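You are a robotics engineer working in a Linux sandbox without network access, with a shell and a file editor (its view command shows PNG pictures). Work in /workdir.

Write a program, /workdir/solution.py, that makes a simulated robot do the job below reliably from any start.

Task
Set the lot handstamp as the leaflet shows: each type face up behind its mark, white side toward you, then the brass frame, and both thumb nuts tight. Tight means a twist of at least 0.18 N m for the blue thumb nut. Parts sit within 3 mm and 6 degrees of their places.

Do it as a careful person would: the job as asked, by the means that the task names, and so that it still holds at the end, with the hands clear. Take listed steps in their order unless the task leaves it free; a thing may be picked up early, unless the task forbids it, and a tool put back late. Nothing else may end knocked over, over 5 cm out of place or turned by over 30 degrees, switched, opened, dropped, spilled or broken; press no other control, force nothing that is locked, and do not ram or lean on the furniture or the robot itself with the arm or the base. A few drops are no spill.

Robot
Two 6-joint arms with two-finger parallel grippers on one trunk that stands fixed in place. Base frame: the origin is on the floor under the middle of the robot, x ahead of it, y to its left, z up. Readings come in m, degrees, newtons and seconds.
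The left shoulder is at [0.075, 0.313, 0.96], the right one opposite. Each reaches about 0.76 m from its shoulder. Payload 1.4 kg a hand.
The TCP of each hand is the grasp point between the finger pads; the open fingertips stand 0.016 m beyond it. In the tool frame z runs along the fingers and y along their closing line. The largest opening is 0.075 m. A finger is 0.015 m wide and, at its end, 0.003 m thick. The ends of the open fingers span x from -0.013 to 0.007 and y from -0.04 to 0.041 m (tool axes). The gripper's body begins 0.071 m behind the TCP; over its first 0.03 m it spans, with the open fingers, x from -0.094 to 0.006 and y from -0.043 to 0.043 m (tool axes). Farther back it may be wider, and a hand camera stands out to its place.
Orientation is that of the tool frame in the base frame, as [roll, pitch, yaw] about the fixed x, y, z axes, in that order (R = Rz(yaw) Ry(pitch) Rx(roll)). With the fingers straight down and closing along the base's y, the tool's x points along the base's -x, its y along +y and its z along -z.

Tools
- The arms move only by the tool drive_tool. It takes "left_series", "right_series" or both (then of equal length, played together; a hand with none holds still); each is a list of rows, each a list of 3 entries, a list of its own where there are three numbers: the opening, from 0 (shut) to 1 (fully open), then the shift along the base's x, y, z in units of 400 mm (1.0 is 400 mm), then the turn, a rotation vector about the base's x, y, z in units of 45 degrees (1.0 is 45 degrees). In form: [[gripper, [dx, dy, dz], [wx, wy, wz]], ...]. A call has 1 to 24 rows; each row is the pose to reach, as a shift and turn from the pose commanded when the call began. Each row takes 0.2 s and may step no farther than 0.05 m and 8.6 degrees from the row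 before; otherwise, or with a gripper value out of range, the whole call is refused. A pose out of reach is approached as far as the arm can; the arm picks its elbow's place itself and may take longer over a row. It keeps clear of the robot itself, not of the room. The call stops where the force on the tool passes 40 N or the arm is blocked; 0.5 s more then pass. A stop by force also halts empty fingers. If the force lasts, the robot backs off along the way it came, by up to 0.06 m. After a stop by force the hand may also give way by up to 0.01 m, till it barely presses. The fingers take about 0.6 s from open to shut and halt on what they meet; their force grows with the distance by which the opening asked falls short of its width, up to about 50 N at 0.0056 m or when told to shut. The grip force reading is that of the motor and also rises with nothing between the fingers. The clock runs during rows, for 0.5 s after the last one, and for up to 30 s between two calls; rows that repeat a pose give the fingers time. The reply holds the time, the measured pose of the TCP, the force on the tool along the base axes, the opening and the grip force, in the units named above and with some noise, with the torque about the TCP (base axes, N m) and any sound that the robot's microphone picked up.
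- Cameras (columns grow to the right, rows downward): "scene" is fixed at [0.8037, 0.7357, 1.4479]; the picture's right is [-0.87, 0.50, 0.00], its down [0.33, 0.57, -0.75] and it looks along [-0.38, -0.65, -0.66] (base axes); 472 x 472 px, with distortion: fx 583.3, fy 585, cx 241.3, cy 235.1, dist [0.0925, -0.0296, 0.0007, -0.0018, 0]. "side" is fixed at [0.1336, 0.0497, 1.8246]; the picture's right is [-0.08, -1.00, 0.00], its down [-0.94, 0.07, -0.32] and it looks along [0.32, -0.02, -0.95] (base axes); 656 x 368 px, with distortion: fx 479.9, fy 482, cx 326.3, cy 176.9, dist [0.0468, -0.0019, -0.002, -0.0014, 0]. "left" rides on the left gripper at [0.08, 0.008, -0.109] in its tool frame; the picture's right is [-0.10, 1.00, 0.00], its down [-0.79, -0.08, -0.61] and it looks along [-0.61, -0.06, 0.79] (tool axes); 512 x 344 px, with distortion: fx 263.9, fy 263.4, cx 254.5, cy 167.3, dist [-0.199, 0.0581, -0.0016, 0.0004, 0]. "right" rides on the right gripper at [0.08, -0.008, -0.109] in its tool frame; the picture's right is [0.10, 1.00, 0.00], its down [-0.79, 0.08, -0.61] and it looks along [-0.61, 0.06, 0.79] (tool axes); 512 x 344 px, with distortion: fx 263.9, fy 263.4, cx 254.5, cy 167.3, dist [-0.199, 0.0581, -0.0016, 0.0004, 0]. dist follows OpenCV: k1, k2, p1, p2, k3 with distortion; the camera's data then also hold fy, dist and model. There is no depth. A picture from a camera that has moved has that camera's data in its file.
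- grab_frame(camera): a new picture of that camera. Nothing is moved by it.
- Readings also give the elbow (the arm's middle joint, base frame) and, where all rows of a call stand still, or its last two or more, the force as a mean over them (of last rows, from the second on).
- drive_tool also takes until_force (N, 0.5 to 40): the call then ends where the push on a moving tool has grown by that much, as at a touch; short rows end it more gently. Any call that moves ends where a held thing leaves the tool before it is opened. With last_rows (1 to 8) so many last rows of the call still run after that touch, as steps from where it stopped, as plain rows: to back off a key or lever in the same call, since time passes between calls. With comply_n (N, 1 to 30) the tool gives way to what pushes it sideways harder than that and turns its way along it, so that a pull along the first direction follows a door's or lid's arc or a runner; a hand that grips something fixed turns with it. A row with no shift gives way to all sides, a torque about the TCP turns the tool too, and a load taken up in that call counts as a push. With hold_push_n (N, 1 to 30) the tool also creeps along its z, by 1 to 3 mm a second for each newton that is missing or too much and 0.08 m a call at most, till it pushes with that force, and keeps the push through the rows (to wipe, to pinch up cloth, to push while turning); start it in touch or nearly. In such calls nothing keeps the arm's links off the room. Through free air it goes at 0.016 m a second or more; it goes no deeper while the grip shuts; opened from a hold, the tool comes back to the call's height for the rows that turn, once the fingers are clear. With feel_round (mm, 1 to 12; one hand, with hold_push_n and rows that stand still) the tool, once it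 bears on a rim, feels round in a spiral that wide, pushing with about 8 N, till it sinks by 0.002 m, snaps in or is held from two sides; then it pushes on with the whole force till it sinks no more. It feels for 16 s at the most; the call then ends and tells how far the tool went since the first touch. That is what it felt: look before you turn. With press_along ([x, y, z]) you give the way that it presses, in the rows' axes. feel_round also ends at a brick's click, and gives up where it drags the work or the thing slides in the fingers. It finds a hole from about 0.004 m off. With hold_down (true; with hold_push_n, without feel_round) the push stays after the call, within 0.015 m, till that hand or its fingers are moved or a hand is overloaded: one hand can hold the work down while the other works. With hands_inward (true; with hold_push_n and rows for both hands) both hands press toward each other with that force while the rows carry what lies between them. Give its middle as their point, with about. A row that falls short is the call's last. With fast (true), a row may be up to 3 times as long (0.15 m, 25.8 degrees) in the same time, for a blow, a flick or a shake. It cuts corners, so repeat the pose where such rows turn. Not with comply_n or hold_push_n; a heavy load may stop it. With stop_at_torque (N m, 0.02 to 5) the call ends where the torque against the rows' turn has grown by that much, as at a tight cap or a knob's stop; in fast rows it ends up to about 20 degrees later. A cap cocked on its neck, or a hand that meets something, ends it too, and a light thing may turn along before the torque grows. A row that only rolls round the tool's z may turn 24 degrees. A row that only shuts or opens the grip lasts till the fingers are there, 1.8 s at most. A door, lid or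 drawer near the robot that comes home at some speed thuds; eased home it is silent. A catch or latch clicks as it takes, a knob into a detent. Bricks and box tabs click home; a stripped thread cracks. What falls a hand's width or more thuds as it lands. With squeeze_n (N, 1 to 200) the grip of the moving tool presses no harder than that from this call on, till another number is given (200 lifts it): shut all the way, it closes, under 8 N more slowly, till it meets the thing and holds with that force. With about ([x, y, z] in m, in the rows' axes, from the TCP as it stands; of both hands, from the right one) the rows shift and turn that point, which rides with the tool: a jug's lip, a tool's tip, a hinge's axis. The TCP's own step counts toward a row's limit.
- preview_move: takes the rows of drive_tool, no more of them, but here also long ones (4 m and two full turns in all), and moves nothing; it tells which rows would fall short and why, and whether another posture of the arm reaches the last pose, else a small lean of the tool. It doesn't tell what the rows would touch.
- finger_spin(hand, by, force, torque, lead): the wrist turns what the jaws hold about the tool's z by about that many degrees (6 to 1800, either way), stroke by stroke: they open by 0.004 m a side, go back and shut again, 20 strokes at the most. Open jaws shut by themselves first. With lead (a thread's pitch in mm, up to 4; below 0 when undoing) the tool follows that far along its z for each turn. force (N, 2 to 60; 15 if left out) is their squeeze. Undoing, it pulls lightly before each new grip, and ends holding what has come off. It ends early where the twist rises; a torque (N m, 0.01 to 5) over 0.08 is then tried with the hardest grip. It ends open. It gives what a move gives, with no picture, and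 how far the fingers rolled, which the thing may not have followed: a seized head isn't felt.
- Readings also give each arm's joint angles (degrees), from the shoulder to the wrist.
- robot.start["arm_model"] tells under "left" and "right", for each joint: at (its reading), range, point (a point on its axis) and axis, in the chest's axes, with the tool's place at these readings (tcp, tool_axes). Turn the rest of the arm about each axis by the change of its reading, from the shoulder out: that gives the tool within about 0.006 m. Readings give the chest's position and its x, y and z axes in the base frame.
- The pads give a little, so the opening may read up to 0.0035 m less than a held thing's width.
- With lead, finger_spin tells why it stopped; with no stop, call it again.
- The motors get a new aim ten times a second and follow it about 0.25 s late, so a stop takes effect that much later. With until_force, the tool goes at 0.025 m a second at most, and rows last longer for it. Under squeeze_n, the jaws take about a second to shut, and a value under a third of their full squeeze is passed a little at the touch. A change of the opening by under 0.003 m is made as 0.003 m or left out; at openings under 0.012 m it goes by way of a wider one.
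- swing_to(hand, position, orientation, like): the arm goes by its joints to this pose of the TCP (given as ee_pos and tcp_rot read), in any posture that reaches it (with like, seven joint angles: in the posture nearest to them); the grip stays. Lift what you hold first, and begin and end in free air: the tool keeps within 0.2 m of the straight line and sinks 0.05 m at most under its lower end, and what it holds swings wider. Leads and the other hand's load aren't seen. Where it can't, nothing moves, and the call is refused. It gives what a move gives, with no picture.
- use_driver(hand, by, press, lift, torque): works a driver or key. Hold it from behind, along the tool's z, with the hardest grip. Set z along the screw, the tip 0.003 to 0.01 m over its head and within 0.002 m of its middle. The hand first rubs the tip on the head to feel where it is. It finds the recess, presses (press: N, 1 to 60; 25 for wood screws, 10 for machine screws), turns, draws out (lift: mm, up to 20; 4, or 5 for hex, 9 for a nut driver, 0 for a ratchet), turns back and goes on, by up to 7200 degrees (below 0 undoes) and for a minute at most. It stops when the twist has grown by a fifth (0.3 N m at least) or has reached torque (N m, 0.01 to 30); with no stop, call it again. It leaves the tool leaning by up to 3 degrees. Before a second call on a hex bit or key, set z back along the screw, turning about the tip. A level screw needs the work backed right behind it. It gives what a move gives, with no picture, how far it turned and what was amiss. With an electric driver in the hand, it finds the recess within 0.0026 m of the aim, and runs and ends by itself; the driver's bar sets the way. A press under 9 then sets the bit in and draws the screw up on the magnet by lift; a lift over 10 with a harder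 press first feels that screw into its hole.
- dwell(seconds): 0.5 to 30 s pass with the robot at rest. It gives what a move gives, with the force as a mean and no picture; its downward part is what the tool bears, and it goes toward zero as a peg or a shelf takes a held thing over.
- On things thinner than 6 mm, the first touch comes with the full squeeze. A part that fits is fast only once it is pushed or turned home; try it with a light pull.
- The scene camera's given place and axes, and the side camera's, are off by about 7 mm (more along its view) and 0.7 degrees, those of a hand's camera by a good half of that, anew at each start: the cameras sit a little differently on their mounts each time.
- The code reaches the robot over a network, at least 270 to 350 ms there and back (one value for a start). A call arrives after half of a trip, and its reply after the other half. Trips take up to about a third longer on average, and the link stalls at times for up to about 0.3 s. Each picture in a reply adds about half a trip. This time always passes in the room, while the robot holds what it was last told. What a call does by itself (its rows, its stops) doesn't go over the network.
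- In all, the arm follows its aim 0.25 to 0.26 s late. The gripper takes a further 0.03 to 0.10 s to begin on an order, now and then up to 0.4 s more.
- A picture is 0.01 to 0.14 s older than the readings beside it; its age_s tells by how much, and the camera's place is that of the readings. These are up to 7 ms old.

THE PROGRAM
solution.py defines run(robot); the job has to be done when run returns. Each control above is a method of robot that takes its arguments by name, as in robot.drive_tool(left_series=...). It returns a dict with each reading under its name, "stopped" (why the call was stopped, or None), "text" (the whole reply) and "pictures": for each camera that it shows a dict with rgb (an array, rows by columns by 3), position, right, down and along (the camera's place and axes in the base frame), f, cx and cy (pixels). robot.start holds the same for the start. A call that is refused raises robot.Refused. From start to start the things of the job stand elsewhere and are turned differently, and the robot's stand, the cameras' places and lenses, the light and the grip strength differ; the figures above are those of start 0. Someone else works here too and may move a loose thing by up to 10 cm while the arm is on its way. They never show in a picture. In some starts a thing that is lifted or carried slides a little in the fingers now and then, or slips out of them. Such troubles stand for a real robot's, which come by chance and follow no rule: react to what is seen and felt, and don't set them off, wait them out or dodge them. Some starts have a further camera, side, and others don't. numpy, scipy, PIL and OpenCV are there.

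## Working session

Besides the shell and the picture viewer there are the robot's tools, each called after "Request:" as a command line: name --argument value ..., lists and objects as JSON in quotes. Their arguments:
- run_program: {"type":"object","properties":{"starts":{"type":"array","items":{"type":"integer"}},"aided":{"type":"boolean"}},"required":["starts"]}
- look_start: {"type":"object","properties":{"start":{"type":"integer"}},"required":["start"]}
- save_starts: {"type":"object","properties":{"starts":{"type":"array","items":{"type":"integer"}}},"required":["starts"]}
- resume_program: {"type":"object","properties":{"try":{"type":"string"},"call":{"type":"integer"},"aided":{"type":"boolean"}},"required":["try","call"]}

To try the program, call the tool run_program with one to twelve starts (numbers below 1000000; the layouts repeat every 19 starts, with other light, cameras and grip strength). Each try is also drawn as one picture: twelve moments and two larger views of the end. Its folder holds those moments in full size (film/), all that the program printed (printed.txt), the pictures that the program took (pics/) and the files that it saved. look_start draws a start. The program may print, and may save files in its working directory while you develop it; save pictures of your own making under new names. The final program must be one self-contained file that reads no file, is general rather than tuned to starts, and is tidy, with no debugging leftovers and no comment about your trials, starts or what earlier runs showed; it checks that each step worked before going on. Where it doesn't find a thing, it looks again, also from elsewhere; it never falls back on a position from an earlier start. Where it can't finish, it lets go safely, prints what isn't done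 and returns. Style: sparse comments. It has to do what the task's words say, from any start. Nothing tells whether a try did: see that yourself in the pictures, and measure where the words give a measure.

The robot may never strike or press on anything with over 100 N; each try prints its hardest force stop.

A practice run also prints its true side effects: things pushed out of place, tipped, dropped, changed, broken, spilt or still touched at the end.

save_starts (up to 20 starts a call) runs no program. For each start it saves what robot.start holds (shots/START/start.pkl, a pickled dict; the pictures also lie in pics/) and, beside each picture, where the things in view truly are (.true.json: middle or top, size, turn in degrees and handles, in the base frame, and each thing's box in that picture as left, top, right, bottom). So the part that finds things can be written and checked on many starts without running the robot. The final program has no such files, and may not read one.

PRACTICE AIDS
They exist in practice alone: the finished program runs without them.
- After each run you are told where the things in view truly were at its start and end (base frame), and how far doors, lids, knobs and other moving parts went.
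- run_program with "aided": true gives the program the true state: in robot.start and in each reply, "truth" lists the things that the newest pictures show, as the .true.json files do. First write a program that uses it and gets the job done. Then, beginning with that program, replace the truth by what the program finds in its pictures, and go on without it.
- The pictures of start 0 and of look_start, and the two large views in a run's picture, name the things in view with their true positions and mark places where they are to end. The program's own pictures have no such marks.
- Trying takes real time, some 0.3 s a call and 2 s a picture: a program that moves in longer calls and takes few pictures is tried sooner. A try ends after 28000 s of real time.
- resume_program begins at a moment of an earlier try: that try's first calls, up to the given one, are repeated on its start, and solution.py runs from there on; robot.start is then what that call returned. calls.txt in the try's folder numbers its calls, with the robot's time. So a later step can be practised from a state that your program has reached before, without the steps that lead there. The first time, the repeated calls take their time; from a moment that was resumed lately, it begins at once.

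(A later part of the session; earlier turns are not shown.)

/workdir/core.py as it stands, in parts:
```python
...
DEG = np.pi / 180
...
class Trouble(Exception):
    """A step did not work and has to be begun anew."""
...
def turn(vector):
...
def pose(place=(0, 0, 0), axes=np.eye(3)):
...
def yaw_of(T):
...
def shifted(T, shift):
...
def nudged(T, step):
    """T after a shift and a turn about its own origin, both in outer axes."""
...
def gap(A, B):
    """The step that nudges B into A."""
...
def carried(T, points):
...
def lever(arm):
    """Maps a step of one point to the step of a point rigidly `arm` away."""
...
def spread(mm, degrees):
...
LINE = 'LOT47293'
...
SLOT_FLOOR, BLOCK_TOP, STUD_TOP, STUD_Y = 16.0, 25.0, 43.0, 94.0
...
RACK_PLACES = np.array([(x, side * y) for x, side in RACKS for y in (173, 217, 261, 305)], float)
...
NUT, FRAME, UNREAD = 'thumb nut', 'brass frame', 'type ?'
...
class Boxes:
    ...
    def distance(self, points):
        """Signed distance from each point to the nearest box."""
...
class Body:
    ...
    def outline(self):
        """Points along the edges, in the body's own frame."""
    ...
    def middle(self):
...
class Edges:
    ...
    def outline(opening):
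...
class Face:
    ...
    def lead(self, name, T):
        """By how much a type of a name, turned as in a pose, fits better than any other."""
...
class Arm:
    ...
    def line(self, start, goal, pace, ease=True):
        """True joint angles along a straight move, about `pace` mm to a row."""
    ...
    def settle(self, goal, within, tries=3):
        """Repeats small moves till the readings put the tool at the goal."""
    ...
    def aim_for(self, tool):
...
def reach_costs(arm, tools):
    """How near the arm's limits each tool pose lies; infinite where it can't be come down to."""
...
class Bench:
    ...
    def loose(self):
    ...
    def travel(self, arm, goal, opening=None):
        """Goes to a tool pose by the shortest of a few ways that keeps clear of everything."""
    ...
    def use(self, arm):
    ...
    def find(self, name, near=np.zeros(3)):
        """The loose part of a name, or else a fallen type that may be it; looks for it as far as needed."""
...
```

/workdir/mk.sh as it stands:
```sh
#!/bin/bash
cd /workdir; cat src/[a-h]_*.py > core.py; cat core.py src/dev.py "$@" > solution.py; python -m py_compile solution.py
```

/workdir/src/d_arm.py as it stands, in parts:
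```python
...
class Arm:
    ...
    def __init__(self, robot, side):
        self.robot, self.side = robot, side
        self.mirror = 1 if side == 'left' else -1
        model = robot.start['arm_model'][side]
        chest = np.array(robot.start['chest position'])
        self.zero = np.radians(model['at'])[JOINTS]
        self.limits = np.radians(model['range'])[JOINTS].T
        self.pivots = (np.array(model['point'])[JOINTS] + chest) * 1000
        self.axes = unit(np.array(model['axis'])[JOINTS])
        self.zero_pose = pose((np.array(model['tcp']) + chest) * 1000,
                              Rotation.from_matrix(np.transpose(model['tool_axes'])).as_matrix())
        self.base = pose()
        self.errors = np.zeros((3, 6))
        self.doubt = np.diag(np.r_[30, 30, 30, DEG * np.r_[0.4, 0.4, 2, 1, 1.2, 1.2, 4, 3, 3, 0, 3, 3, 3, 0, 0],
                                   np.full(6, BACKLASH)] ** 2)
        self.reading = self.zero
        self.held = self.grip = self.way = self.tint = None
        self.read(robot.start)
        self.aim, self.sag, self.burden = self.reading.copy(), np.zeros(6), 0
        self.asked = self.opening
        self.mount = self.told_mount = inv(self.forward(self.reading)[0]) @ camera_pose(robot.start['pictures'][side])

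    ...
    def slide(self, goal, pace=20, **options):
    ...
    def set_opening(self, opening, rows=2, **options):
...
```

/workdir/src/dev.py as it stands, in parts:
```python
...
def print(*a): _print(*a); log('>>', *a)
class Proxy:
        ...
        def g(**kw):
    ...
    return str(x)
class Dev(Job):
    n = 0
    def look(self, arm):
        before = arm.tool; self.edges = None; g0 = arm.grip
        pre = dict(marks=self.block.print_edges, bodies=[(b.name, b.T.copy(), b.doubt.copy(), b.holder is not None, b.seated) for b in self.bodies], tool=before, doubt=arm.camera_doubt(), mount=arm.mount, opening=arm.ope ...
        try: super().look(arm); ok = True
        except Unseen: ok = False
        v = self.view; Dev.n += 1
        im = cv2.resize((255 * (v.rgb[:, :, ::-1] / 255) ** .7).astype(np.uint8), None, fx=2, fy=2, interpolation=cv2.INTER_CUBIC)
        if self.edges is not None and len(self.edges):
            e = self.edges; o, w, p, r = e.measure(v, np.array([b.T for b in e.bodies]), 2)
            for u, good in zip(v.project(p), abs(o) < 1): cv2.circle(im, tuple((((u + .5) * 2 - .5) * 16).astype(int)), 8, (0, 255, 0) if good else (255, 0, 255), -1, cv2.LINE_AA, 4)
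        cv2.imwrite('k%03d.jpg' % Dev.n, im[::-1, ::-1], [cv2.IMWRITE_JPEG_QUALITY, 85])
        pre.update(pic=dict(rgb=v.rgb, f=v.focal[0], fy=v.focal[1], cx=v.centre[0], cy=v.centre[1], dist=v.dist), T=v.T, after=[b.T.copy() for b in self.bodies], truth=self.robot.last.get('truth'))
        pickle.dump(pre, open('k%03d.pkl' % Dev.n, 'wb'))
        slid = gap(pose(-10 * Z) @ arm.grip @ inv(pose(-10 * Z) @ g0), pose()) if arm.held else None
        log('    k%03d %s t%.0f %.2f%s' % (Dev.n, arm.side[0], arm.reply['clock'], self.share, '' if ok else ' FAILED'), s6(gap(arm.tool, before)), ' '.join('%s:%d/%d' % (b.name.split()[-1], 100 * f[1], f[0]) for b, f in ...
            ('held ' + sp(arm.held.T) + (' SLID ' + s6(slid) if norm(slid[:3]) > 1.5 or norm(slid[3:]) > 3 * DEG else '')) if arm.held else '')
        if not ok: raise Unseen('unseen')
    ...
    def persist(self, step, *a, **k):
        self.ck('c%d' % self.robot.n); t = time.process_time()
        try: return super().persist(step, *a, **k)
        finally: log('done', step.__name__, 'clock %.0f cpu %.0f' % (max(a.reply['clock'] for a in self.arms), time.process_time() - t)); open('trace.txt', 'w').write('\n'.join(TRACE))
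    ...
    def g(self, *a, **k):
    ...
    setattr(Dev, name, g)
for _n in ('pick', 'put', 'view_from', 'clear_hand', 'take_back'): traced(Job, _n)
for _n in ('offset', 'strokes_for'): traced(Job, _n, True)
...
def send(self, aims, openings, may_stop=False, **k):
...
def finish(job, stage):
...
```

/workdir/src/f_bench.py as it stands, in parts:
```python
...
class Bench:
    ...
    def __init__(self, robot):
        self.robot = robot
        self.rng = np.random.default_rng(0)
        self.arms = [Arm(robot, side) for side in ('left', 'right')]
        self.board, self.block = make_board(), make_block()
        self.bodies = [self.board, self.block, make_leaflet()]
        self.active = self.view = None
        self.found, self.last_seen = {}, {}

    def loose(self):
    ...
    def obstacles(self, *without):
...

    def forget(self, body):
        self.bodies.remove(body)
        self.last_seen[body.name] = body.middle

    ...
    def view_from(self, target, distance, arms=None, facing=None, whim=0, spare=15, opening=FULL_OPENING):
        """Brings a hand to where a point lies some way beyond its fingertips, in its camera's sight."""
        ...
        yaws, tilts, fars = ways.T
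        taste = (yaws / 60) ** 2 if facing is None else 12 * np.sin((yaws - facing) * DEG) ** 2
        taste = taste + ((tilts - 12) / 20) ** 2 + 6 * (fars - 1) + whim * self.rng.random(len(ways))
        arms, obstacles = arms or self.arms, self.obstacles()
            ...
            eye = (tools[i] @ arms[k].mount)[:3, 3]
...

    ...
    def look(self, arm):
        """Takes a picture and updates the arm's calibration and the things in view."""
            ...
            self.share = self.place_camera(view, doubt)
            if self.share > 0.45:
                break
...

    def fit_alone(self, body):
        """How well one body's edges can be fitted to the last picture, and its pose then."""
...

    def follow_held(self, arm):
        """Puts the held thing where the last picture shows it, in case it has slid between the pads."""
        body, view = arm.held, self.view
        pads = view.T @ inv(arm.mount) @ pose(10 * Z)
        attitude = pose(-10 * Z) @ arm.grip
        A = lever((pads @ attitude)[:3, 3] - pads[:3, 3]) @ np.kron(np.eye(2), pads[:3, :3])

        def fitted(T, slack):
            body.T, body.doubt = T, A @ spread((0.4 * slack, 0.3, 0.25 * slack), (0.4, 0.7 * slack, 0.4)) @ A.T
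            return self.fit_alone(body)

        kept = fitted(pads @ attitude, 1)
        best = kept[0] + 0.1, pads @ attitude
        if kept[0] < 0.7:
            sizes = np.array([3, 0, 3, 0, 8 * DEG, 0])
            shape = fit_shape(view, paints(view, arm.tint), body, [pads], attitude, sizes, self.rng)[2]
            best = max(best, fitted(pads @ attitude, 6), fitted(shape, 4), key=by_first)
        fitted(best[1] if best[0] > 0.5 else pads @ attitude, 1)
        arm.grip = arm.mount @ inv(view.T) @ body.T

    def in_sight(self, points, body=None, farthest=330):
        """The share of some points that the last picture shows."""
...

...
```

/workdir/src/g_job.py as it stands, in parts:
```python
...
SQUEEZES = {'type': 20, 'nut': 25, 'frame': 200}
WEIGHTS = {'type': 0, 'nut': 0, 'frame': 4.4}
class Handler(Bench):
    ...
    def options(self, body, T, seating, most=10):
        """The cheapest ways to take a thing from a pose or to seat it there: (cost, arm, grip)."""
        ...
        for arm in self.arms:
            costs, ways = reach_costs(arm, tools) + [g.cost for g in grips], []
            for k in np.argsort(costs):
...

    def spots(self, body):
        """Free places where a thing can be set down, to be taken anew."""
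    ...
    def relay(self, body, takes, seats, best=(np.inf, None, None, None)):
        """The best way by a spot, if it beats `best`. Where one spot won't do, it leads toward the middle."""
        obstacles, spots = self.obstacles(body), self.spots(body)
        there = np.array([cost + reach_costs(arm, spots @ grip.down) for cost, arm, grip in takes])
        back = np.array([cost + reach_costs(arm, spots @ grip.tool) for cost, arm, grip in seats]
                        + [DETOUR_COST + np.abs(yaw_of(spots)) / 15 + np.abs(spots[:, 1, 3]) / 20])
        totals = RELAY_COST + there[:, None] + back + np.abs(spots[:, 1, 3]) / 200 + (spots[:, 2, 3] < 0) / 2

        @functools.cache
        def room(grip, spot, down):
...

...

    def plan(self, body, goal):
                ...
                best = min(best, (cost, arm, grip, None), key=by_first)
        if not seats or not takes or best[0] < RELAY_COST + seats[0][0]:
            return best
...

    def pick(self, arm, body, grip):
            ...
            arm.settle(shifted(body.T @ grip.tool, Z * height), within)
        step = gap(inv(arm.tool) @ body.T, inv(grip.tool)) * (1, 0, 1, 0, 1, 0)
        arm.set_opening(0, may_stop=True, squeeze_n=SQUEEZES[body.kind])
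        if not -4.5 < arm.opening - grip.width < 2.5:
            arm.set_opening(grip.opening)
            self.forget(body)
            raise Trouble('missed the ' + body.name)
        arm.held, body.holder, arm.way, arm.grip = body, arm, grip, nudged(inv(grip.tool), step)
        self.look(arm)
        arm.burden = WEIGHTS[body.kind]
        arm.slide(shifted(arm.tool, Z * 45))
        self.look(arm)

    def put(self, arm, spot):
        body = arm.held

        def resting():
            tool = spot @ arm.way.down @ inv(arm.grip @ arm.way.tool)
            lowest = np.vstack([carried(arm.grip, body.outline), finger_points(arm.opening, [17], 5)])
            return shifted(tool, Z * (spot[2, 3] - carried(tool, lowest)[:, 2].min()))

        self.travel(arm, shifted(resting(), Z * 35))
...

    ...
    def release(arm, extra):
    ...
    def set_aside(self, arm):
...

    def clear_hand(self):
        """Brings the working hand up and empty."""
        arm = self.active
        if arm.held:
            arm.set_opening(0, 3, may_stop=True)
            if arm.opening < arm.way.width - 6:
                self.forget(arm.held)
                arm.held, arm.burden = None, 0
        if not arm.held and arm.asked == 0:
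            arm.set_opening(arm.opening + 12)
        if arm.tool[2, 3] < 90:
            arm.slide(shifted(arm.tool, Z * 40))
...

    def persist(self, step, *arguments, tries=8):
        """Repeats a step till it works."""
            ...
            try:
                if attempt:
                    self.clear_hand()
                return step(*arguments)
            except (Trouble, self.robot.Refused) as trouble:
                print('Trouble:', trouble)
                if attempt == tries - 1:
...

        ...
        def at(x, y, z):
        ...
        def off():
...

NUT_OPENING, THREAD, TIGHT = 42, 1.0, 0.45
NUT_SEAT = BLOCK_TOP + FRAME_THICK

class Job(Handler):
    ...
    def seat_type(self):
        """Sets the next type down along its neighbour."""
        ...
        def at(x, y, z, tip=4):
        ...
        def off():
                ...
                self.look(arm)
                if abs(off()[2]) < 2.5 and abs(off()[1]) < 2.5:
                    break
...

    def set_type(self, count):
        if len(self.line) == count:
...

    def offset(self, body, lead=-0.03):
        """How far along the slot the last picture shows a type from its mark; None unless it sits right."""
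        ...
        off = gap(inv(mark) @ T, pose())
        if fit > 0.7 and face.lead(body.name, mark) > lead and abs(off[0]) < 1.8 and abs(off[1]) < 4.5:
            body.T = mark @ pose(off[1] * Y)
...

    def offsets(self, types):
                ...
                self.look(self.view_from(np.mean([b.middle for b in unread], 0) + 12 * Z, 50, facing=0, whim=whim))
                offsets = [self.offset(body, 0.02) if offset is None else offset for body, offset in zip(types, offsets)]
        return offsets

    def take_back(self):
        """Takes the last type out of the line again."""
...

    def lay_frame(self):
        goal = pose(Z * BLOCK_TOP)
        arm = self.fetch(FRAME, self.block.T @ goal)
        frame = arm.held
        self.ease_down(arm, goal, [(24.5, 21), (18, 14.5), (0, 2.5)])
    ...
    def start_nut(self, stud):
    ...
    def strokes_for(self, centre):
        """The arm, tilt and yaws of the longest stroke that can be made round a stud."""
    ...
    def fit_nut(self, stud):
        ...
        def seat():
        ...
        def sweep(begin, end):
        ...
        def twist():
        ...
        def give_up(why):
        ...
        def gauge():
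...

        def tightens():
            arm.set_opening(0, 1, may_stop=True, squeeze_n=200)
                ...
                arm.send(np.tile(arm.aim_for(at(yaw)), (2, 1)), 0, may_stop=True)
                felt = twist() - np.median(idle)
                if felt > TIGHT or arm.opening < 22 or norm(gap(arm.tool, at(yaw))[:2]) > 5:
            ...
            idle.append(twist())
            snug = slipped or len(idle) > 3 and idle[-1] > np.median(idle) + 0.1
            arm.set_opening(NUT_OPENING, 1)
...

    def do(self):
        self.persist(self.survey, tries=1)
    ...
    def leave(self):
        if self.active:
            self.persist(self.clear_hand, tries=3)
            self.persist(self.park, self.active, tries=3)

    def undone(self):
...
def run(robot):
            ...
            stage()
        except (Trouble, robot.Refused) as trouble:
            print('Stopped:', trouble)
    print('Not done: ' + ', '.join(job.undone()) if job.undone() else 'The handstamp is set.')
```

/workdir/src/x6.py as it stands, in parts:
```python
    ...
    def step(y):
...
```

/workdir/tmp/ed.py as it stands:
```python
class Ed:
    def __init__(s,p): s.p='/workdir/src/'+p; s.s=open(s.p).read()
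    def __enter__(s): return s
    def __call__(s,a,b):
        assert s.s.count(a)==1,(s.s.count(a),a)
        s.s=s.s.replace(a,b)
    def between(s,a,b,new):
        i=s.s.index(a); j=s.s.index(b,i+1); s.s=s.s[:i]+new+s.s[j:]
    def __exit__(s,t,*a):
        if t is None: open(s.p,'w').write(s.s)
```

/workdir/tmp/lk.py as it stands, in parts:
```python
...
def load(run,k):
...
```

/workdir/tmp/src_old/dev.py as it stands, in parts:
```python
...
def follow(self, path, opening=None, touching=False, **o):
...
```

```bash
cd /workdir && cat > tmp/e1.py <<'E'
from ed import Ed
with Ed('d_arm.py') as rep:
    rep("self.held = self.grip = self.way = self.tint = None", "self.held = self.grip = self.anchor = self.way = self.tint = None")
with Ed('f_bench.py') as rep:
    rep.between("    def follow_held(self, arm):", "    def in_sight(", '''    def follow_held(self, arm):
        """Expects the held thing as it was taken, unless the last picture shows that it has slid."""
        body, tool = arm.held, self.view.T @ inv(arm.mount)
        pads, taken = tool @ pose(10 * Z), tool @ arm.anchor

        def fitted(T, slack):
            A = lever(T[:3, 3] - pads[:3, 3]) @ np.kron(np.eye(2), pads[:3, :3])
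            body.T, body.doubt = T, A @ spread((1.2 * slack, 0.3, 0.6 * slack), (0.5, 1.5 * slack, 0.5)) @ A.T
            return self.fit_alone(body)

        if fitted(taken, 1)[0] < 0.5 and self.obstacles().distance(carried(taken, body.outline)).min() > 4:
            slides = [pads @ pose((x, 0, z), turn(Y * a * DEG)) @ inv(pads) @ taken
                      for x, z, a in itertools.product((-4, 0, 4), (0, 4), (-10, 0, 10))]
            share, slid = max((fitted(T, 2) for T in slides), key=by_first)
            taken = slid if share > 0.75 else taken
        fitted(taken, 1)
        body.T = taken
        arm.anchor = arm.grip = inv(tool) @ taken

''')
    rep("self.found, self.last_seen = {}, {}", "self.found, self.last_seen = {}, {}\n        self.whim = 0")
    rep("if self.share > 0.45:", "if self.share > 0.4:")
    rep("+ whim * self.rng.random(len(ways))", "+ self.whims(len(ways), whim)")
    rep("    def forget(self, body):", '''    def whims(self, count, size=0):
        """Random costs, so that what has failed is next tried in another way."""
        return (size + self.whim) * self.rng.random(count)

    def forget(self, body):''')
with Ed('g_job.py') as rep:
    rep("costs, ways = reach_costs(arm, tools) + [g.cost for g in grips], []", "costs, ways = reach_costs(arm, tools) + [g.cost for g in grips] + self.whims(len(grips)), []")
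    rep("(spots[:, 2, 3] < 0) / 2\n", "(spots[:, 2, 3] < 0) / 2\n        totals += self.whims(len(spots))\n")
    rep.between("        step = gap(inv(arm.tool) @ body.T, inv(grip.tool)) * (1, 0, 1, 0, 1, 0)", "    def put(", '''        arm.set_opening(0, may_stop=True, squeeze_n=SQUEEZES[body.kind])
        if not -4.5 < arm.opening - grip.width < 2.5:
            arm.set_opening(grip.opening)
            self.forget(body)
            raise Trouble('missed the ' + body.name)

        def between_pads(tool):
            return nudged(inv(grip.tool), gap(inv(tool) @ body.T, inv(grip.tool)) * (1, 0, 1, 0, 1, 0))

        body.T = nudged(body.T, gap(arm.tool @ between_pads(arm.tool), body.T) * (1, 1, 0, 0, 0, 1))
        body.doubt = spread((1, 1, 0.2), (0.7, 0.7, 1.5))
        with contextlib.suppress(Unseen):
            self.look(arm)
        arm.anchor = arm.grip = between_pads(arm.tool)
        arm.held, body.holder, arm.way, arm.burden = body, arm, grip, WEIGHTS[body.kind]
        arm.slide(shifted(arm.tool, Z * 45))
        self.look(arm)

''')
    rep("""            try:
                if attempt:
                    self.clear_hand()
""", """            self.whim = attempt
            try:
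                if attempt:
                    self.clear_hand()
""")
    rep("if abs(off()[2]) < 2.5 and abs(off()[1]) < 2.5:", "if off()[2] < 2.5 and abs(off()[1]) < 2.5:")
    rep("def offset(self, body, lead=-0.03):", "def offset(self, body):")
    rep("face.lead(body.name, mark) > lead and", "face.lead(body.name, mark) > -0.03 and")
    rep("self.offset(body, 0.02) if", "self.offset(body) if")
with Ed('dev.py') as rep:
    rep("before = arm.tool; self.edges = None; g0 = arm.grip", "before = arm.tool; self.edges = None; g0 = arm.anchor")
    rep("slid = gap(pose(-10 * Z) @ arm.grip @ inv(pose(-10 * Z) @ g0), pose()) if arm.held else None", """slid = gap(pose(-10 * Z) @ arm.anchor @ inv(pose(-10 * Z) @ g0), pose()) if arm.held else None
        tr = ''; things = self.robot.last.get('truth') or []
        if isinstance(things, dict): things = things.get('things', [])
        if things and self.org is None: self.org = origin(self.robot.start)
        if things and arm.held:
            b = arm.held; pts = carried(b.T, b.outline); mid = carried(b.T, ((b.outline.min(0) + b.outline.max(0)) / 2)[None])[0]
            c = [t for t in things if t['name'].split()[-1] == b.kind]
            if c:
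                t = min(c, key=lambda t: norm(np.array(t['centre']) * 1000 - self.org - mid))
                tr = ' TRUE%s y%.0f t%.0f/%.0f' % (np.array(t['centre']) * 1000 - self.org - mid, (t['yaw'] + 90 - yaw_of(b.T) + 90) % 180 - 90, t.get('tilt', -1), np.degrees(np.arccos(min(b.T[2, 2], 1))))""")
    rep("""else '')) if arm.held else '')""", """else '')) if arm.held else '', tr)""")
    rep("class Dev(Job):\n    n = 0\n", """def origin(start):
    things = start['truth']; things = things['things'] if isinstance(things, dict) else things
    c = np.array([t['centre'][:2] for t in things if t['name'].endswith('type')]) * 1000
    best = max(((x, y) for x in (428, 478, 528) for y in range(-100, 101, 50)), key=lambda o: (norm(c[:, None] - o - RACK_PLACES, axis=-1) < 3).sum())
    return np.array((*best, 722.))
class Dev(Job):
    n = 0; org = None
""")
E
PYTHONPATH=tmp python tmp/e1.py && cat > src/x11.py <<'E'
def main(robot):
    job = Dev(robot)
    def stage():
        job.persist(job.survey, tries=1)
        job.persist(job.set_frame, tries=2)
    finish(job, stage)
E
./mk.sh src/x11.py; python - <<'E'
import pickle
d=pickle.load(open('/workdir/runs/035_start111/k020.pkl','rb')); print(d['truth'])
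E
```

```text
None
```

Request:
run_program --starts '[111,112]' --aided true

```text
start 111: the program ran to its end; ended at 168 s after 81 calls; force stops 0; side effects: none; picture: runs/036_start111/film.png
truly, at the start (base frame, m): figure nine type middle [0.483, 0.405, 0.74], turned -90.0 degrees; figure two type middle [0.483, 0.317, 0.74], turned -90.0 degrees; letter l type middle [0.483, 0.257, 0.741], turned 107.0 degrees; figure three type middle [0.545, 0.361, 0.74], turned -90.0 degrees; figure seven type middle [0.545, 0.317, 0.74], turned -90.0 degrees; figure four type middle [0.545, 0.273, 0.74], turned -90.0 degrees; letter t type middle [0.483, -0.161, 0.74], turned -90.0 degrees; letter o type middle [0.483, -0.205, 0.74], turned -90.0 degrees; brass clamp frame middle [0.643, -0.113, 0.738], turned -90.0 degrees; blue thumb nut middle [0.553, -0.095, 0.728], turned -90.0 degrees; blue thumb nut middle [0.545, -0.173, 0.728], turned 131.0 degrees; packing carton front flap middle [0.57, 0.565, 0.87], turned to 6.0 degrees (shut -90.0, open 60.0); letter e type middle [0.483, 0.361, 0.74], turned -90.0 degrees; packing carton left flap middle [0.63, 0.65, 0.866], turned to 7.0 degrees (shut -90.0, open 60.0); packing carton right flap middle [0.63, 0.481, 0.866], turned to 5.0 degrees (shut -90.0, open 60.0); figure five type middle [0.545, 0.405, 0.74], turned -90.0 degrees
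truly, at the end (base frame, m): figure nine type middle [0.483, 0.405, 0.74], turned -90.0 degrees; figure two type middle [0.483, 0.317, 0.74], turned -90.0 degrees; letter l type middle [0.484, 0.256, 0.74], turned 105.0 degrees; figure three type middle [0.545, 0.361, 0.74], turned -90.0 degrees; figure seven type middle [0.545, 0.317, 0.74], turned -90.0 degrees; figure four type middle [0.545, 0.273, 0.74], turned -90.0 degrees; letter t type middle [0.483, -0.161, 0.74], turned -90.0 degrees; letter o type middle [0.483, -0.205, 0.74], turned -90.0 degrees; brass clamp frame middle [0.528, 0.1, 0.751], turned -90.0 degrees; blue thumb nut middle [0.553, -0.095, 0.728], turned -90.0 degrees; blue thumb nut middle [0.545, -0.173, 0.728], turned 131.0 degrees; letter e type middle [0.483, 0.361, 0.74], turned -90.0 degrees; packing carton front flap middle [0.57, 0.565, 0.87], turned to 6.0 degrees (shut -90.0, open 60.0); figure five type middle [0.545, 0.405, 0.74], turned -90.0 degrees; packing carton right flap middle [0.63, 0.481, 0.866], turned to 5.0 degrees (shut -90.0, open 60.0); packing carton left flap middle [0.63, 0.65, 0.866], turned to 7.0 degrees (shut -90.0, open 60.0)
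truly, parts that move: packing carton front flap turns from -90 (shut) to 60 (open) degrees: 6 at the start, 6 to 6 on the way, 6 at the end; packing carton left flap turns from -90 (shut) to 60 (open) degrees: 7 at the start, 7 to 7 on the way, 7 at the end; packing carton right flap turns from -90 (shut) to 60 (open) degrees: 5 at the start, 5 to 5 on the way, 5 at the end
Not done: type L, type O, type T, type 4, type 7, type 2, type 9, type 3, 2 tight nuts

start 112: the program ran to its end; ended at 147 s after 77 calls; force stops 0; side effects: none; picture: runs/036_start112/film.png
truly, at the start (base frame, m): figure nine type middle [0.433, 0.355, 0.74], turned -90.0 degrees; figure two type middle [0.433, 0.267, 0.74], turned -90.0 degrees; letter l type middle [0.433, 0.223, 0.74], turned -90.0 degrees; figure three type middle [0.495, 0.311, 0.74], turned -90.0 degrees; figure seven type middle [0.495, 0.267, 0.74], turned -90.0 degrees; figure four type middle [0.495, 0.223, 0.74], turned -90.0 degrees; letter t type middle [0.433, -0.211, 0.74], turned -90.0 degrees; letter o type middle [0.433, -0.255, 0.74], turned -90.0 degrees; brass clamp frame middle [0.593, -0.163, 0.738], turned -90.0 degrees; blue thumb nut middle [0.503, -0.145, 0.728], turned -90.0 degrees; blue thumb nut middle [0.503, -0.215, 0.728], turned -90.0 degrees; letter f type middle [0.433, -0.123, 0.74], turned -90.0 degrees; packing carton front flap middle [0.52, 0.515, 0.87], turned to 6.0 degrees (shut -90.0, open 60.0); figure one type middle [0.433, -0.167, 0.74], turned -90.0 degrees; handstamp block middle [0.478, 0.05, 0.744], turned -90.0 degrees; packing carton right flap middle [0.58, 0.43, 0.866], turned to 5.0 degrees (shut -90.0, open 60.0)
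truly, at the end (base frame, m): figure nine type middle [0.433, 0.355, 0.74], turned -90.0 degrees; figure two type middle [0.433, 0.267, 0.74], turned -90.0 degrees; letter l type middle [0.433, 0.223, 0.74], turned -90.0 degrees; figure three type middle [0.495, 0.311, 0.74], turned -90.0 degrees; figure seven type middle [0.495, 0.267, 0.74], turned -90.0 degrees; figure four type middle [0.495, 0.223, 0.74], turned -90.0 degrees; letter t type middle [0.433, -0.211, 0.74], turned -90.0 degrees; letter o type middle [0.433, -0.255, 0.74], turned -90.0 degrees; brass clamp frame middle [0.478, 0.049, 0.751], turned -90.0 degrees; blue thumb nut middle [0.503, -0.145, 0.728], turned -90.0 degrees; blue thumb nut middle [0.503, -0.215, 0.728], turned -90.0 degrees; packing carton front flap middle [0.52, 0.515, 0.87], turned to 6.0 degrees (shut -90.0, open 60.0); letter e type middle [0.433, 0.311, 0.74], turned -90.0 degrees; packing carton right flap middle [0.58, 0.43, 0.866], turned to 5.0 degrees (shut -90.0, open 60.0); figure five type middle [0.495, 0.355, 0.74], turned -90.0 degrees; packing carton middle [0.58, 0.515, 0.773], turned -90.0 degrees
truly, parts that move: packing carton front flap turns from -90 (shut) to 60 (open) degrees: 6 at the start, 6 to 6 on the way, 6 at the end; packing carton right flap turns from -90 (shut) to 60 (open) degrees: 5 at the start, 5 to 5 on the way, 5 at the end; packing carton left flap turns from -90 (shut) to 60 (open) degrees: 7 at the start, 7 to 7 on the way, 7 at the end
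Not done: type L, type O, type T, type 4, type 7, type 2, type 9, type 3, 2 tight nuts
```

```bash
cd /workdir; cat runs/036_start111/trace.txt | cut -c1-220; tail -25 runs/036_start112/trace.txt | cut -c1-220
```

```text
checkpoint c0 call 0
  view_from [-14.  209.   34.7] 150 (left)
    k001 l t8 0.79 [-0.3 4.9 -4.2 | -3.3 -3.5 2.9] block:88/275  
  view_from [-14.  239.   34.7] 70 (left)
    k002 l t11 0.84 [-0.1 -3.4 0.2 | -0.1 0.2 -0.3] block:89/244  
    k003 l t11 0.87 [-0.0 0.1 0.1 | 0.0 0.0 0.0] block:89/244  
   stock +type E[-45.0 261.1 0.1 | -0.4 0.2 -0.3]! +type 9[-44.9 305.4 -0.2 | -0.2 -0.2 0.9]! +type 2[-44.9 217.0 -0.2 | 0.0 -0.3 -0.3]! +type 5[17.2 305.5 -0.1 | -0.2 0.3 1.4]! +type 3[17.2 261.3 0.0 | -0.1 0.3 1.0]! +t
  view_from [ -45.  -209.    34.7] 150 (right)
    k004 r t25 0.77 [-1.9 -7.8 -9.3 | -0.7 3.3 4.4] block:80/224  
  view_from [ -45.  -239.    34.7] 70 (right)
    k005 r t29 0.81 [-0.6 1.3 -0.4 | -0.0 0.2 0.4] block:87/267  
    k006 r t29 0.83 [-0.0 -0.2 -0.1 | -0.0 0.0 -0.0] block:88/267  
   stock +type O[-44.8 -305.2 -0.0 | 0.1 -0.0 -0.4]! +type F[-44.6 -172.8 -0.5 | -0.2 -0.1 0.9]! +type 1[-45.1 -217.2 -0.2 | -0.7 0.2 1.0]! +type T[-44.7 -261.2 -0.1 | -0.2 -0.2 0.2]! +thumb nut[17.2 -273.0 -0.3 | -0.8 0
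  view_from [ 120 -160   15] 90
    k007 r t35 0.56 [3.3 -7.7 -1.8 | -1.3 0.3 -0.0] block:87/72  
    k008 r t35 0.77 [0.1 -0.1 0.0 | 0.0 -0.0 0.0] block:92/72  
   stock +brass frame[115.9 -213.3 11.5 | 0.4 -0.2 0.8]
  view_from [ 115.9 -213.3   15.5] 110
    k009 r t39 0.88 [-1.0 1.8 -1.2 | 0.0 0.1 0.2] block:97/57  
  view_from [ 0.  0. 25.] 60
    k010 l t49 0.80 [-0.6 2.7 -2.5 | 0.5 0.2 0.1] block:97/342  
    k011 l t49 0.90 [-0.0 -0.0 0.0 | 0.0 -0.0 0.0] block:97/342  
done survey clock 49 cpu 9
checkpoint c27 call 27
  pick right brass frame[115.3 -213.2 11.3 | 0.4 -0.0 0.7] y90 t34 c7.2
    k012 r t61 0.62 [0.5 -2.6 -0.7 | 0.2 0.3 -0.4] block:87/41 frame:66/221  
    k013 r t64 0.72 [0.2 -1.5 1.4 | -0.2 -0.3 0.0] block:70/12 frame:71/229  
     send 2 [111.9 -221.6 25.4 | 11.0 -36.1 91.3] F[-1.0, -0.2, -1.0] M[0.03, -0.07, -0.02] o40.0 f55
    k014 r t70 0.57 [-0.3 0.9 -0.2 | -0.0 -0.0 -0.0] block:66/6 frame:59/198  
    k015 r t73 0.74 [-1.3 0.9 -2.7 | -0.0 0.2 0.2] block:90/45 frame:59/143 held [114.4 -213.9 53.2 | -0.2 0.1 -0.2]  TRUE[-0.4 -0.2 -0.2] y0 t0/0
  put right [-125.0 0.0 -12.0 | 0.0 0.0 -10.0]
    k016 r t79 0.80 [0.4 0.4 -1.7 | -0.5 -0.5 0.3] block:85/354 frame:80/245 held [-122.4 1.2 31.0 | 1.6 15.0 -10.0]  TRUE[0.4 0.  1.1] y0 t15/15
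    k017 r t87 0.65 [1.3 -1.0 0.6 | 0.0 0.0 -0.2] block:82/341 frame:68/223  
  pick left brass frame[-123.7 -1.5 -12.5 | -0.1 -0.1 -10.3] y90 t10 c0.2
    k018 l t100 0.87 [0.6 0.6 2.0 | 0.2 -0.2 0.3] block:92/336 frame:57/138  
    k019 l t102 0.84 [0.0 0.1 -0.1 | 0.0 0.0 0.1] block:94/325 frame:53/148  
     send 2 [-123.2 1.4 6.0 | -6.7 8.3 79.9] F[0.8, -0.8, 0.0] M[0.01, 0.06, -0.03] o39.6 f55
    k020 l t108 0.83 [-0.1 0.1 -0.2 | 0.0 0.2 0.1] block:93/233 frame:39/133  
    k021 l t110 0.91 [-0.2 -0.1 -0.3 | 0.0 0.0 -0.1] block:93/360 frame:57/230 held [-125.4 -0.5 30.8 | 1.4 0.4 -10.0]  TRUE[0.4 0.6 1.2] y0 t1/1
    k022 l t114 0.92 [-1.6 -1.6 -2.1 | 0.1 0.2 -0.4] block:1/107 frame:52/196 held [-3.7 -0.1 71.0 | 0.1 0.2 -0.3]  TRUE[0.6 0.2 0. ] y0 t1/0
    k023 l t120 0.71 [0.1 0.3 0.7 | -0.0 0.1 0.1] block:70/53 frame:52/165 held [0.3 1.3 56.1 | -0.4 0.4 0.3]  TRUE[ 0.6  0.7 -1.1] y-0 t1/1
    k024 l t127 0.88 [0.2 0.7 0.5 | -0.0 -0.0 0.1] block:100/27 frame:48/197 held [-0.5 0.8 56.9 | 0.1 0.2 0.2]  TRUE[ 0.5  0.3 -0.9] y-0 t0/0
     tremble  [0.1 0.2 52.1 | -0.1 0.0 0.1] F[-2.7, 0.9, -4.1] M[0.0, -0.02, 0.0] o39.6 f56
     tremble push [-3.4 2.0 43.5 | 0.9 0.7 0.0] F[-0.4, -0.1, -1.9] M[-0.01, 0.02, 0.01] o39.6 f55
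     tremble push [-0.6 2.8 34.3 | 0.7 0.3 0.2] F[1.6, 0.0, -3.9] M[-0.04, 0.0, 0.06] o39.6 f56
     tremble  [1.2 0.4 29.1 | 0.0 0.0 -0.0] F[-2.1, 0.9, -3.9] M[0.01, -0.02, 0.08] o39.6 f55
     tremble push [-0.0 -0.1 25.1 | 0.2 0.2 -0.1] F[-3.2, 0.3, -2.5] M[-0.05, 0.06, 0.03] o39.6 f56
    k025 l t155 0.46 [-0.2 0.8 0.5 | -0.5 0.2 0.2] block:63/96 frame:63/218 held [-0.2 -0.1 25.9 | 0.5 0.3 0.1]  TRUE[0.2 0.1 0.1] y-0 t0/1
    k026 l t161 0.74 [0.5 -0.5 -0.2 | -0.2 -0.0 -0.2] block:100/82 frame:56/172  
done set_frame clock 161 cpu 5
checkpoint c79 call 79
  clear_hand
done clear_hand clock 163 cpu 0
checkpoint c80 call 80
done park clock 168 cpu 0
>> Not done: type L, type O, type T, type 4, type 7, type 2, type 9, type 3, 2 tight nuts
    k017 r t66 0.89 [-0.4 -2.5 -0.8 | -0.5 -0.2 -0.0] block:89/384 frame:68/243 held [-124.4 -1.0 27.8 | -0.2 12.5 0.2]  TRUE[ 0.6 -1.   2.3] y-0 t12/13
    k018 r t75 0.62 [1.1 -1.4 -0.6 | -0.1 -0.1 -0.1] block:90/370 frame:72/139  
  pick left brass frame[-124.3 -2.6 -12.2 | -0.3 0.0 -0.2] y-90 t10 c0.2
    k019 l t86 0.92 [6.0 0.6 -2.8 | 0.2 -0.2 0.2] block:98/404 frame:73/197  
    k020 l t88 0.93 [-0.2 -0.3 -0.4 | -0.1 -0.1 -0.1] block:96/343 frame:73/156  
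     send 2 [-123.8 2.2 6.2 | -7.5 -7.6 -90.1] F[0.3, -1.0, 0.1] M[0.17, 0.0, 0.0] o39.7 f52
    k021 l t94 0.76 [-0.8 -0.6 -1.1 | 0.0 0.0 -0.3] block:95/296 frame:58/165  
    k022 l t96 0.91 [-0.7 -0.9 -1.0 | 0.1 0.1 -0.0] block:97/393 frame:54/207 held [-125.0 -3.0 30.4 | -0.4 0.3 -0.5]  TRUE[-0.  -0.   1.6] y-0 t0/1
    k023 l t100 0.88 [-0.5 1.5 1.7 | 0.3 0.1 -0.2] block:97/150 frame:74/200 held [0.4 3.7 76.1 | 0.3 -0.5 -0.5]  TRUE[-0.4 -2.7 -3.1] y1 t0/1
    k024 l t106 0.94 [-1.1 -0.3 -2.1 | -0.0 0.5 0.0] block:93/200 frame:75/205 held [-2.6 1.5 51.0 | 0.5 0.8 0.5]  TRUE[ 0.5 -1.4 -1. ] y0 t1/1
    k025 l t113 0.86 [-0.3 0.3 -0.9 | 0.2 0.2 0.2] block:12/37 frame:72/172 held [0.0 -0.4 55.9 | 0.0 0.3 0.3]  TRUE[ 1.  -1.6 -0.9] y-0 t0/0
     tremble  [0.5 -0.6 48.4 | -0.2 -0.2 -0.3] F[0.7, -0.4, -3.7] M[-0.04, 0.01, -0.02] o39.7 f51
     tremble push [-2.9 0.0 44.3 | -0.0 0.3 -0.3] F[0.1, -0.7, -2.7] M[-0.04, -0.03, -0.05] o39.7 f52
     tremble  [-1.0 0.1 42.8 | -0.0 -0.1 -0.0] F[-0.6, 0.0, -5.2] M[0.03, 0.0, 0.01] o39.7 f51
     tremble push [-2.1 1.7 29.6 | 0.2 0.6 -0.2] F[-0.4, 0.8, -4.9] M[-0.01, -0.03, -0.05] o39.7 f51
     tremble  [0.1 0.2 26.8 | -0.0 -0.1 0.0] F[-0.9, 0.0, -2.8] M[0.1, 0.01, 0.03] o39.7 f51
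    k026 l t134 0.84 [0.1 -0.3 -0.5 | -0.0 0.1 0.2] block:90/92 frame:68/199 held [0.2 -0.8 25.7 | 0.1 -0.3 0.2]  TRUE[-0.2 -0.2  0.3] y-0 t0/0
    k027 l t140 0.78 [0.4 0.3 -0.3 | 0.1 -0.0 0.1] block:69/89 frame:77/132  
done set_frame clock 140 cpu 4
checkpoint c75 call 75
  clear_hand
done clear_hand clock 142 cpu 0
checkpoint c76 call 76
done park clock 147 cpu 0
>> Not done: type L, type O, type T, type 4, type 7, type 2, type 9, type 3, 2 tight nuts
```

```bash
cd /workdir && cat > tmp/e2.py <<'E'
from ed import Ed
with Ed('g_job.py') as rep:
    rep("""    def clear_hand(self):""", """    def move_aside(self, body):
        _, arm, grip, spot = self.relay(body, self.options(body, body.T, False), [])
        if arm is None:
            raise Trouble('no way to take the ' + body.name)
        self.pick(arm, body, grip)
        self.put(arm, spot)

    def clear_hand(self):""")
    rep("""        obstacles, spots = self.obstacles(body), self.spots(body)
        there""", """        obstacles, spots = self.obstacles(body), self.spots(body)
        if not takes or not len(spots):
            return best
        there""")
    rep("if not seats or not takes or best[0]", "if not seats or best[0]")
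    rep("""        if arm.held:
            self.look(arm)
            self.set_aside(arm)
""", """        if arm.held:
            with contextlib.suppress(Unseen):
                self.look(arm)
            self.set_aside(arm)
""")
    rep("""            except (Trouble, self.robot.Refused) as trouble:
                print('Trouble:', trouble)""", """            except Exception as trouble:
                print('Trouble:', trouble)""")
    rep("""        arm = self.active
        if arm.held:
            arm.set_opening(0, 3""", """        arm = self.active or self.arms[0]
        if arm.held:
            arm.set_opening(0, 3""")
    rep.between("    def set_type(self, count):", "    def offset(self, body", '''    def add_type(self):
        if self.whim:
            self.check_line()
        if len(self.line) < len(LINE):
            self.clear_block('type ' + LINE[::self.side][len(self.line)])
            self.seat_type()
            self.look(self.active)
            if self.offset(self.line[-1]) is None:
                self.check_line()

''')
    rep.between("    def take_back(self):", "    def lay_frame(self):", '''    def check_line(self):
        """Reads the line; from the first type on that doesn't sit right, its types count as loose again."""
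        offsets, wrong = self.offsets(self.line), []
        while None in offsets:
            body = self.line.pop()
            body.seated, body.sure, body.visits = False, True, 0
            if offsets.pop() is None:
                wrong.append(body.name)
                self.forget(body)
        for name in wrong:
            print('Trouble: the %s does not sit right' % name)
            self.find(name)

    def clear_block(self, wanted):
        """Moves what lies loose on the block away, unless it is just the part wanted next."""
        strays = [body for body in self.loose() if (np.abs(body.middle[:2]) < (30, 115)).all()]
        if [body.name for body in strays] != [wanted]:
            for body in sorted(strays, key=lambda b: -self.side * b.middle[1]):
                self.move_aside(body)

    def set_line(self):
        self.persist(self.choose_side)
        for _ in range(3 * len(LINE)):
            self.persist(self.add_type)
            if len(self.line) == len(LINE):
                self.persist(self.check_line)
            if len(self.line) == len(LINE):
                return
        raise Trouble('the line does not read right')

''')
    rep("""        goal = pose(Z * BLOCK_TOP)
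        arm =""", """        goal = pose(Z * BLOCK_TOP)
        self.clear_block(FRAME)
        arm =""")
    rep.between("        def tightens():", "    def do(self):", '''        def stroke():
            """A light stroke: how far it went, and whether the nut held it back."""
            arm.set_opening(0, 1, may_stop=True, squeeze_n=10)
            whole = arm.follow(sweep(first, last), may_stop=True, stop_at_torque=0.1)
            if whole:
                idle.append(twist())
            end = min(range(first, last - 1, -2), key=lambda yaw: norm(gap(arm.tool, at(yaw))[3:]))
            arm.set_opening(NUT_OPENING, 1)
            nut.T = shifted(nut.T, -Z * np.clip(nut.T[2, 3] - seat()[2], 0, (first - end) / 360 * THREAD))
            arm.follow(sweep(end, first))
            return first - end, not whole or twist_at_rest(idle) < idle[-1] - 0.1

        def hard_stroke():
            """A short stroke with the hardest grip; gives the twist that the nut bore."""
            arm.set_opening(0, 1, may_stop=True, squeeze_n=200)
            felt = [0]
            for yaw in range(first - 3, max(last, first - 36) - 1, -3):
                arm.send(np.tile(arm.aim_for(at(yaw)), (2, 1)), 0, may_stop=True)
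                felt.append(twist() - twist_at_rest(idle))
                if felt[-1] > TWISTS[0] or arm.opening < 22 or norm(gap(arm.tool, at(yaw))[:2]) > 5:
                    break
            arm.set_opening(NUT_OPENING, 1)
            arm.follow(sweep(yaw, first))
            return max(felt)

        def tighten():
            for enough in TWISTS:
                felt = hard_stroke()
                if felt > enough or felt < 0.15:
                    break
            return felt > enough

        if stud not in self.nuts:
            self.start_nut(stud)
        nut = self.nuts[stud]
        arm, tilt, first, last = self.strokes_for(seat())
        self.use(arm)
        self.travel(arm, shifted(at(first), Z * 30), NUT_OPENING)
        gauge()
        arm.settle(at(first), 1.2)
        idle, turned, gauged = [0], 0, [(0, gauge())]
        while turned < 12 * 360:
            angle, snug = stroke()
            turned += max(angle, 30)
            if snug or turned > gauged[-1][0] + 330:
                gauged.append((turned, gauge()))
                height = gauged[-1][1]
                stalled = [turned - then for then, was in gauged if was < height + 0.5][0]
                if height < 2 and (snug or stalled > 330) and tighten():
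                    self.tight.add(stud)
                    arm.slide(shifted(arm.tool, Z * 35))
                    return
                if height > 4 and stalled > 900:
                    give_up('does not take the thread')
        raise Trouble('the nut does not get tight')

''')
    rep("twist_at_rest(idle) < idle[-1] - 0.1", "idle[-1] > np.median(idle) + 0.1")
    rep("twist_at_rest(idle)", "np.median(idle)")
    rep("NUT_OPENING, THREAD, TIGHT = 42, 1.0, 0.45\n", "NUT_OPENING, THREAD = 42, 1.0\n# Twists in N m that count as tight, stroke by stroke; they allow for the friction in the readings.\nTWISTS = 0.45, 0.45, 0.4, 0.36, 0.33\n")
    rep("""        if self.active:
            self.persist(self.clear_hand, tries=3)
            self.persist(self.park, self.active, tries=3)
""", """        arm = self.active
        if arm:
            with contextlib.suppress(Exception):
                self.persist(self.clear_hand)
            if arm.held:
                arm.slide(shifted(arm.tool, -Z * arm.tool[2, 3]), may_stop=True, until_force=6)
                self.release(arm, 14)
            self.persist(self.park, arm)
""")
    rep("except (Trouble, robot.Refused) as trouble:\n            print('Stopped", "except Exception as trouble:\n            print('Stopped")
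with Ed('dev.py') as rep:
    rep("'clear_hand', 'take_back')", "'clear_hand', 'move_aside', 'check_line')")
    rep("        try: return super().persist(step, *a, **k)", """        def wrapped(*b):
            try: return step(*b)
            except Trouble: raise
            except Exception: print(traceback.format_exc()); raise
        try: return super().persist(wrapped, *a, **k)""")
E
PYTHONPATH=tmp python tmp/e2.py && ./mk.sh
```

```text
(no output)
```

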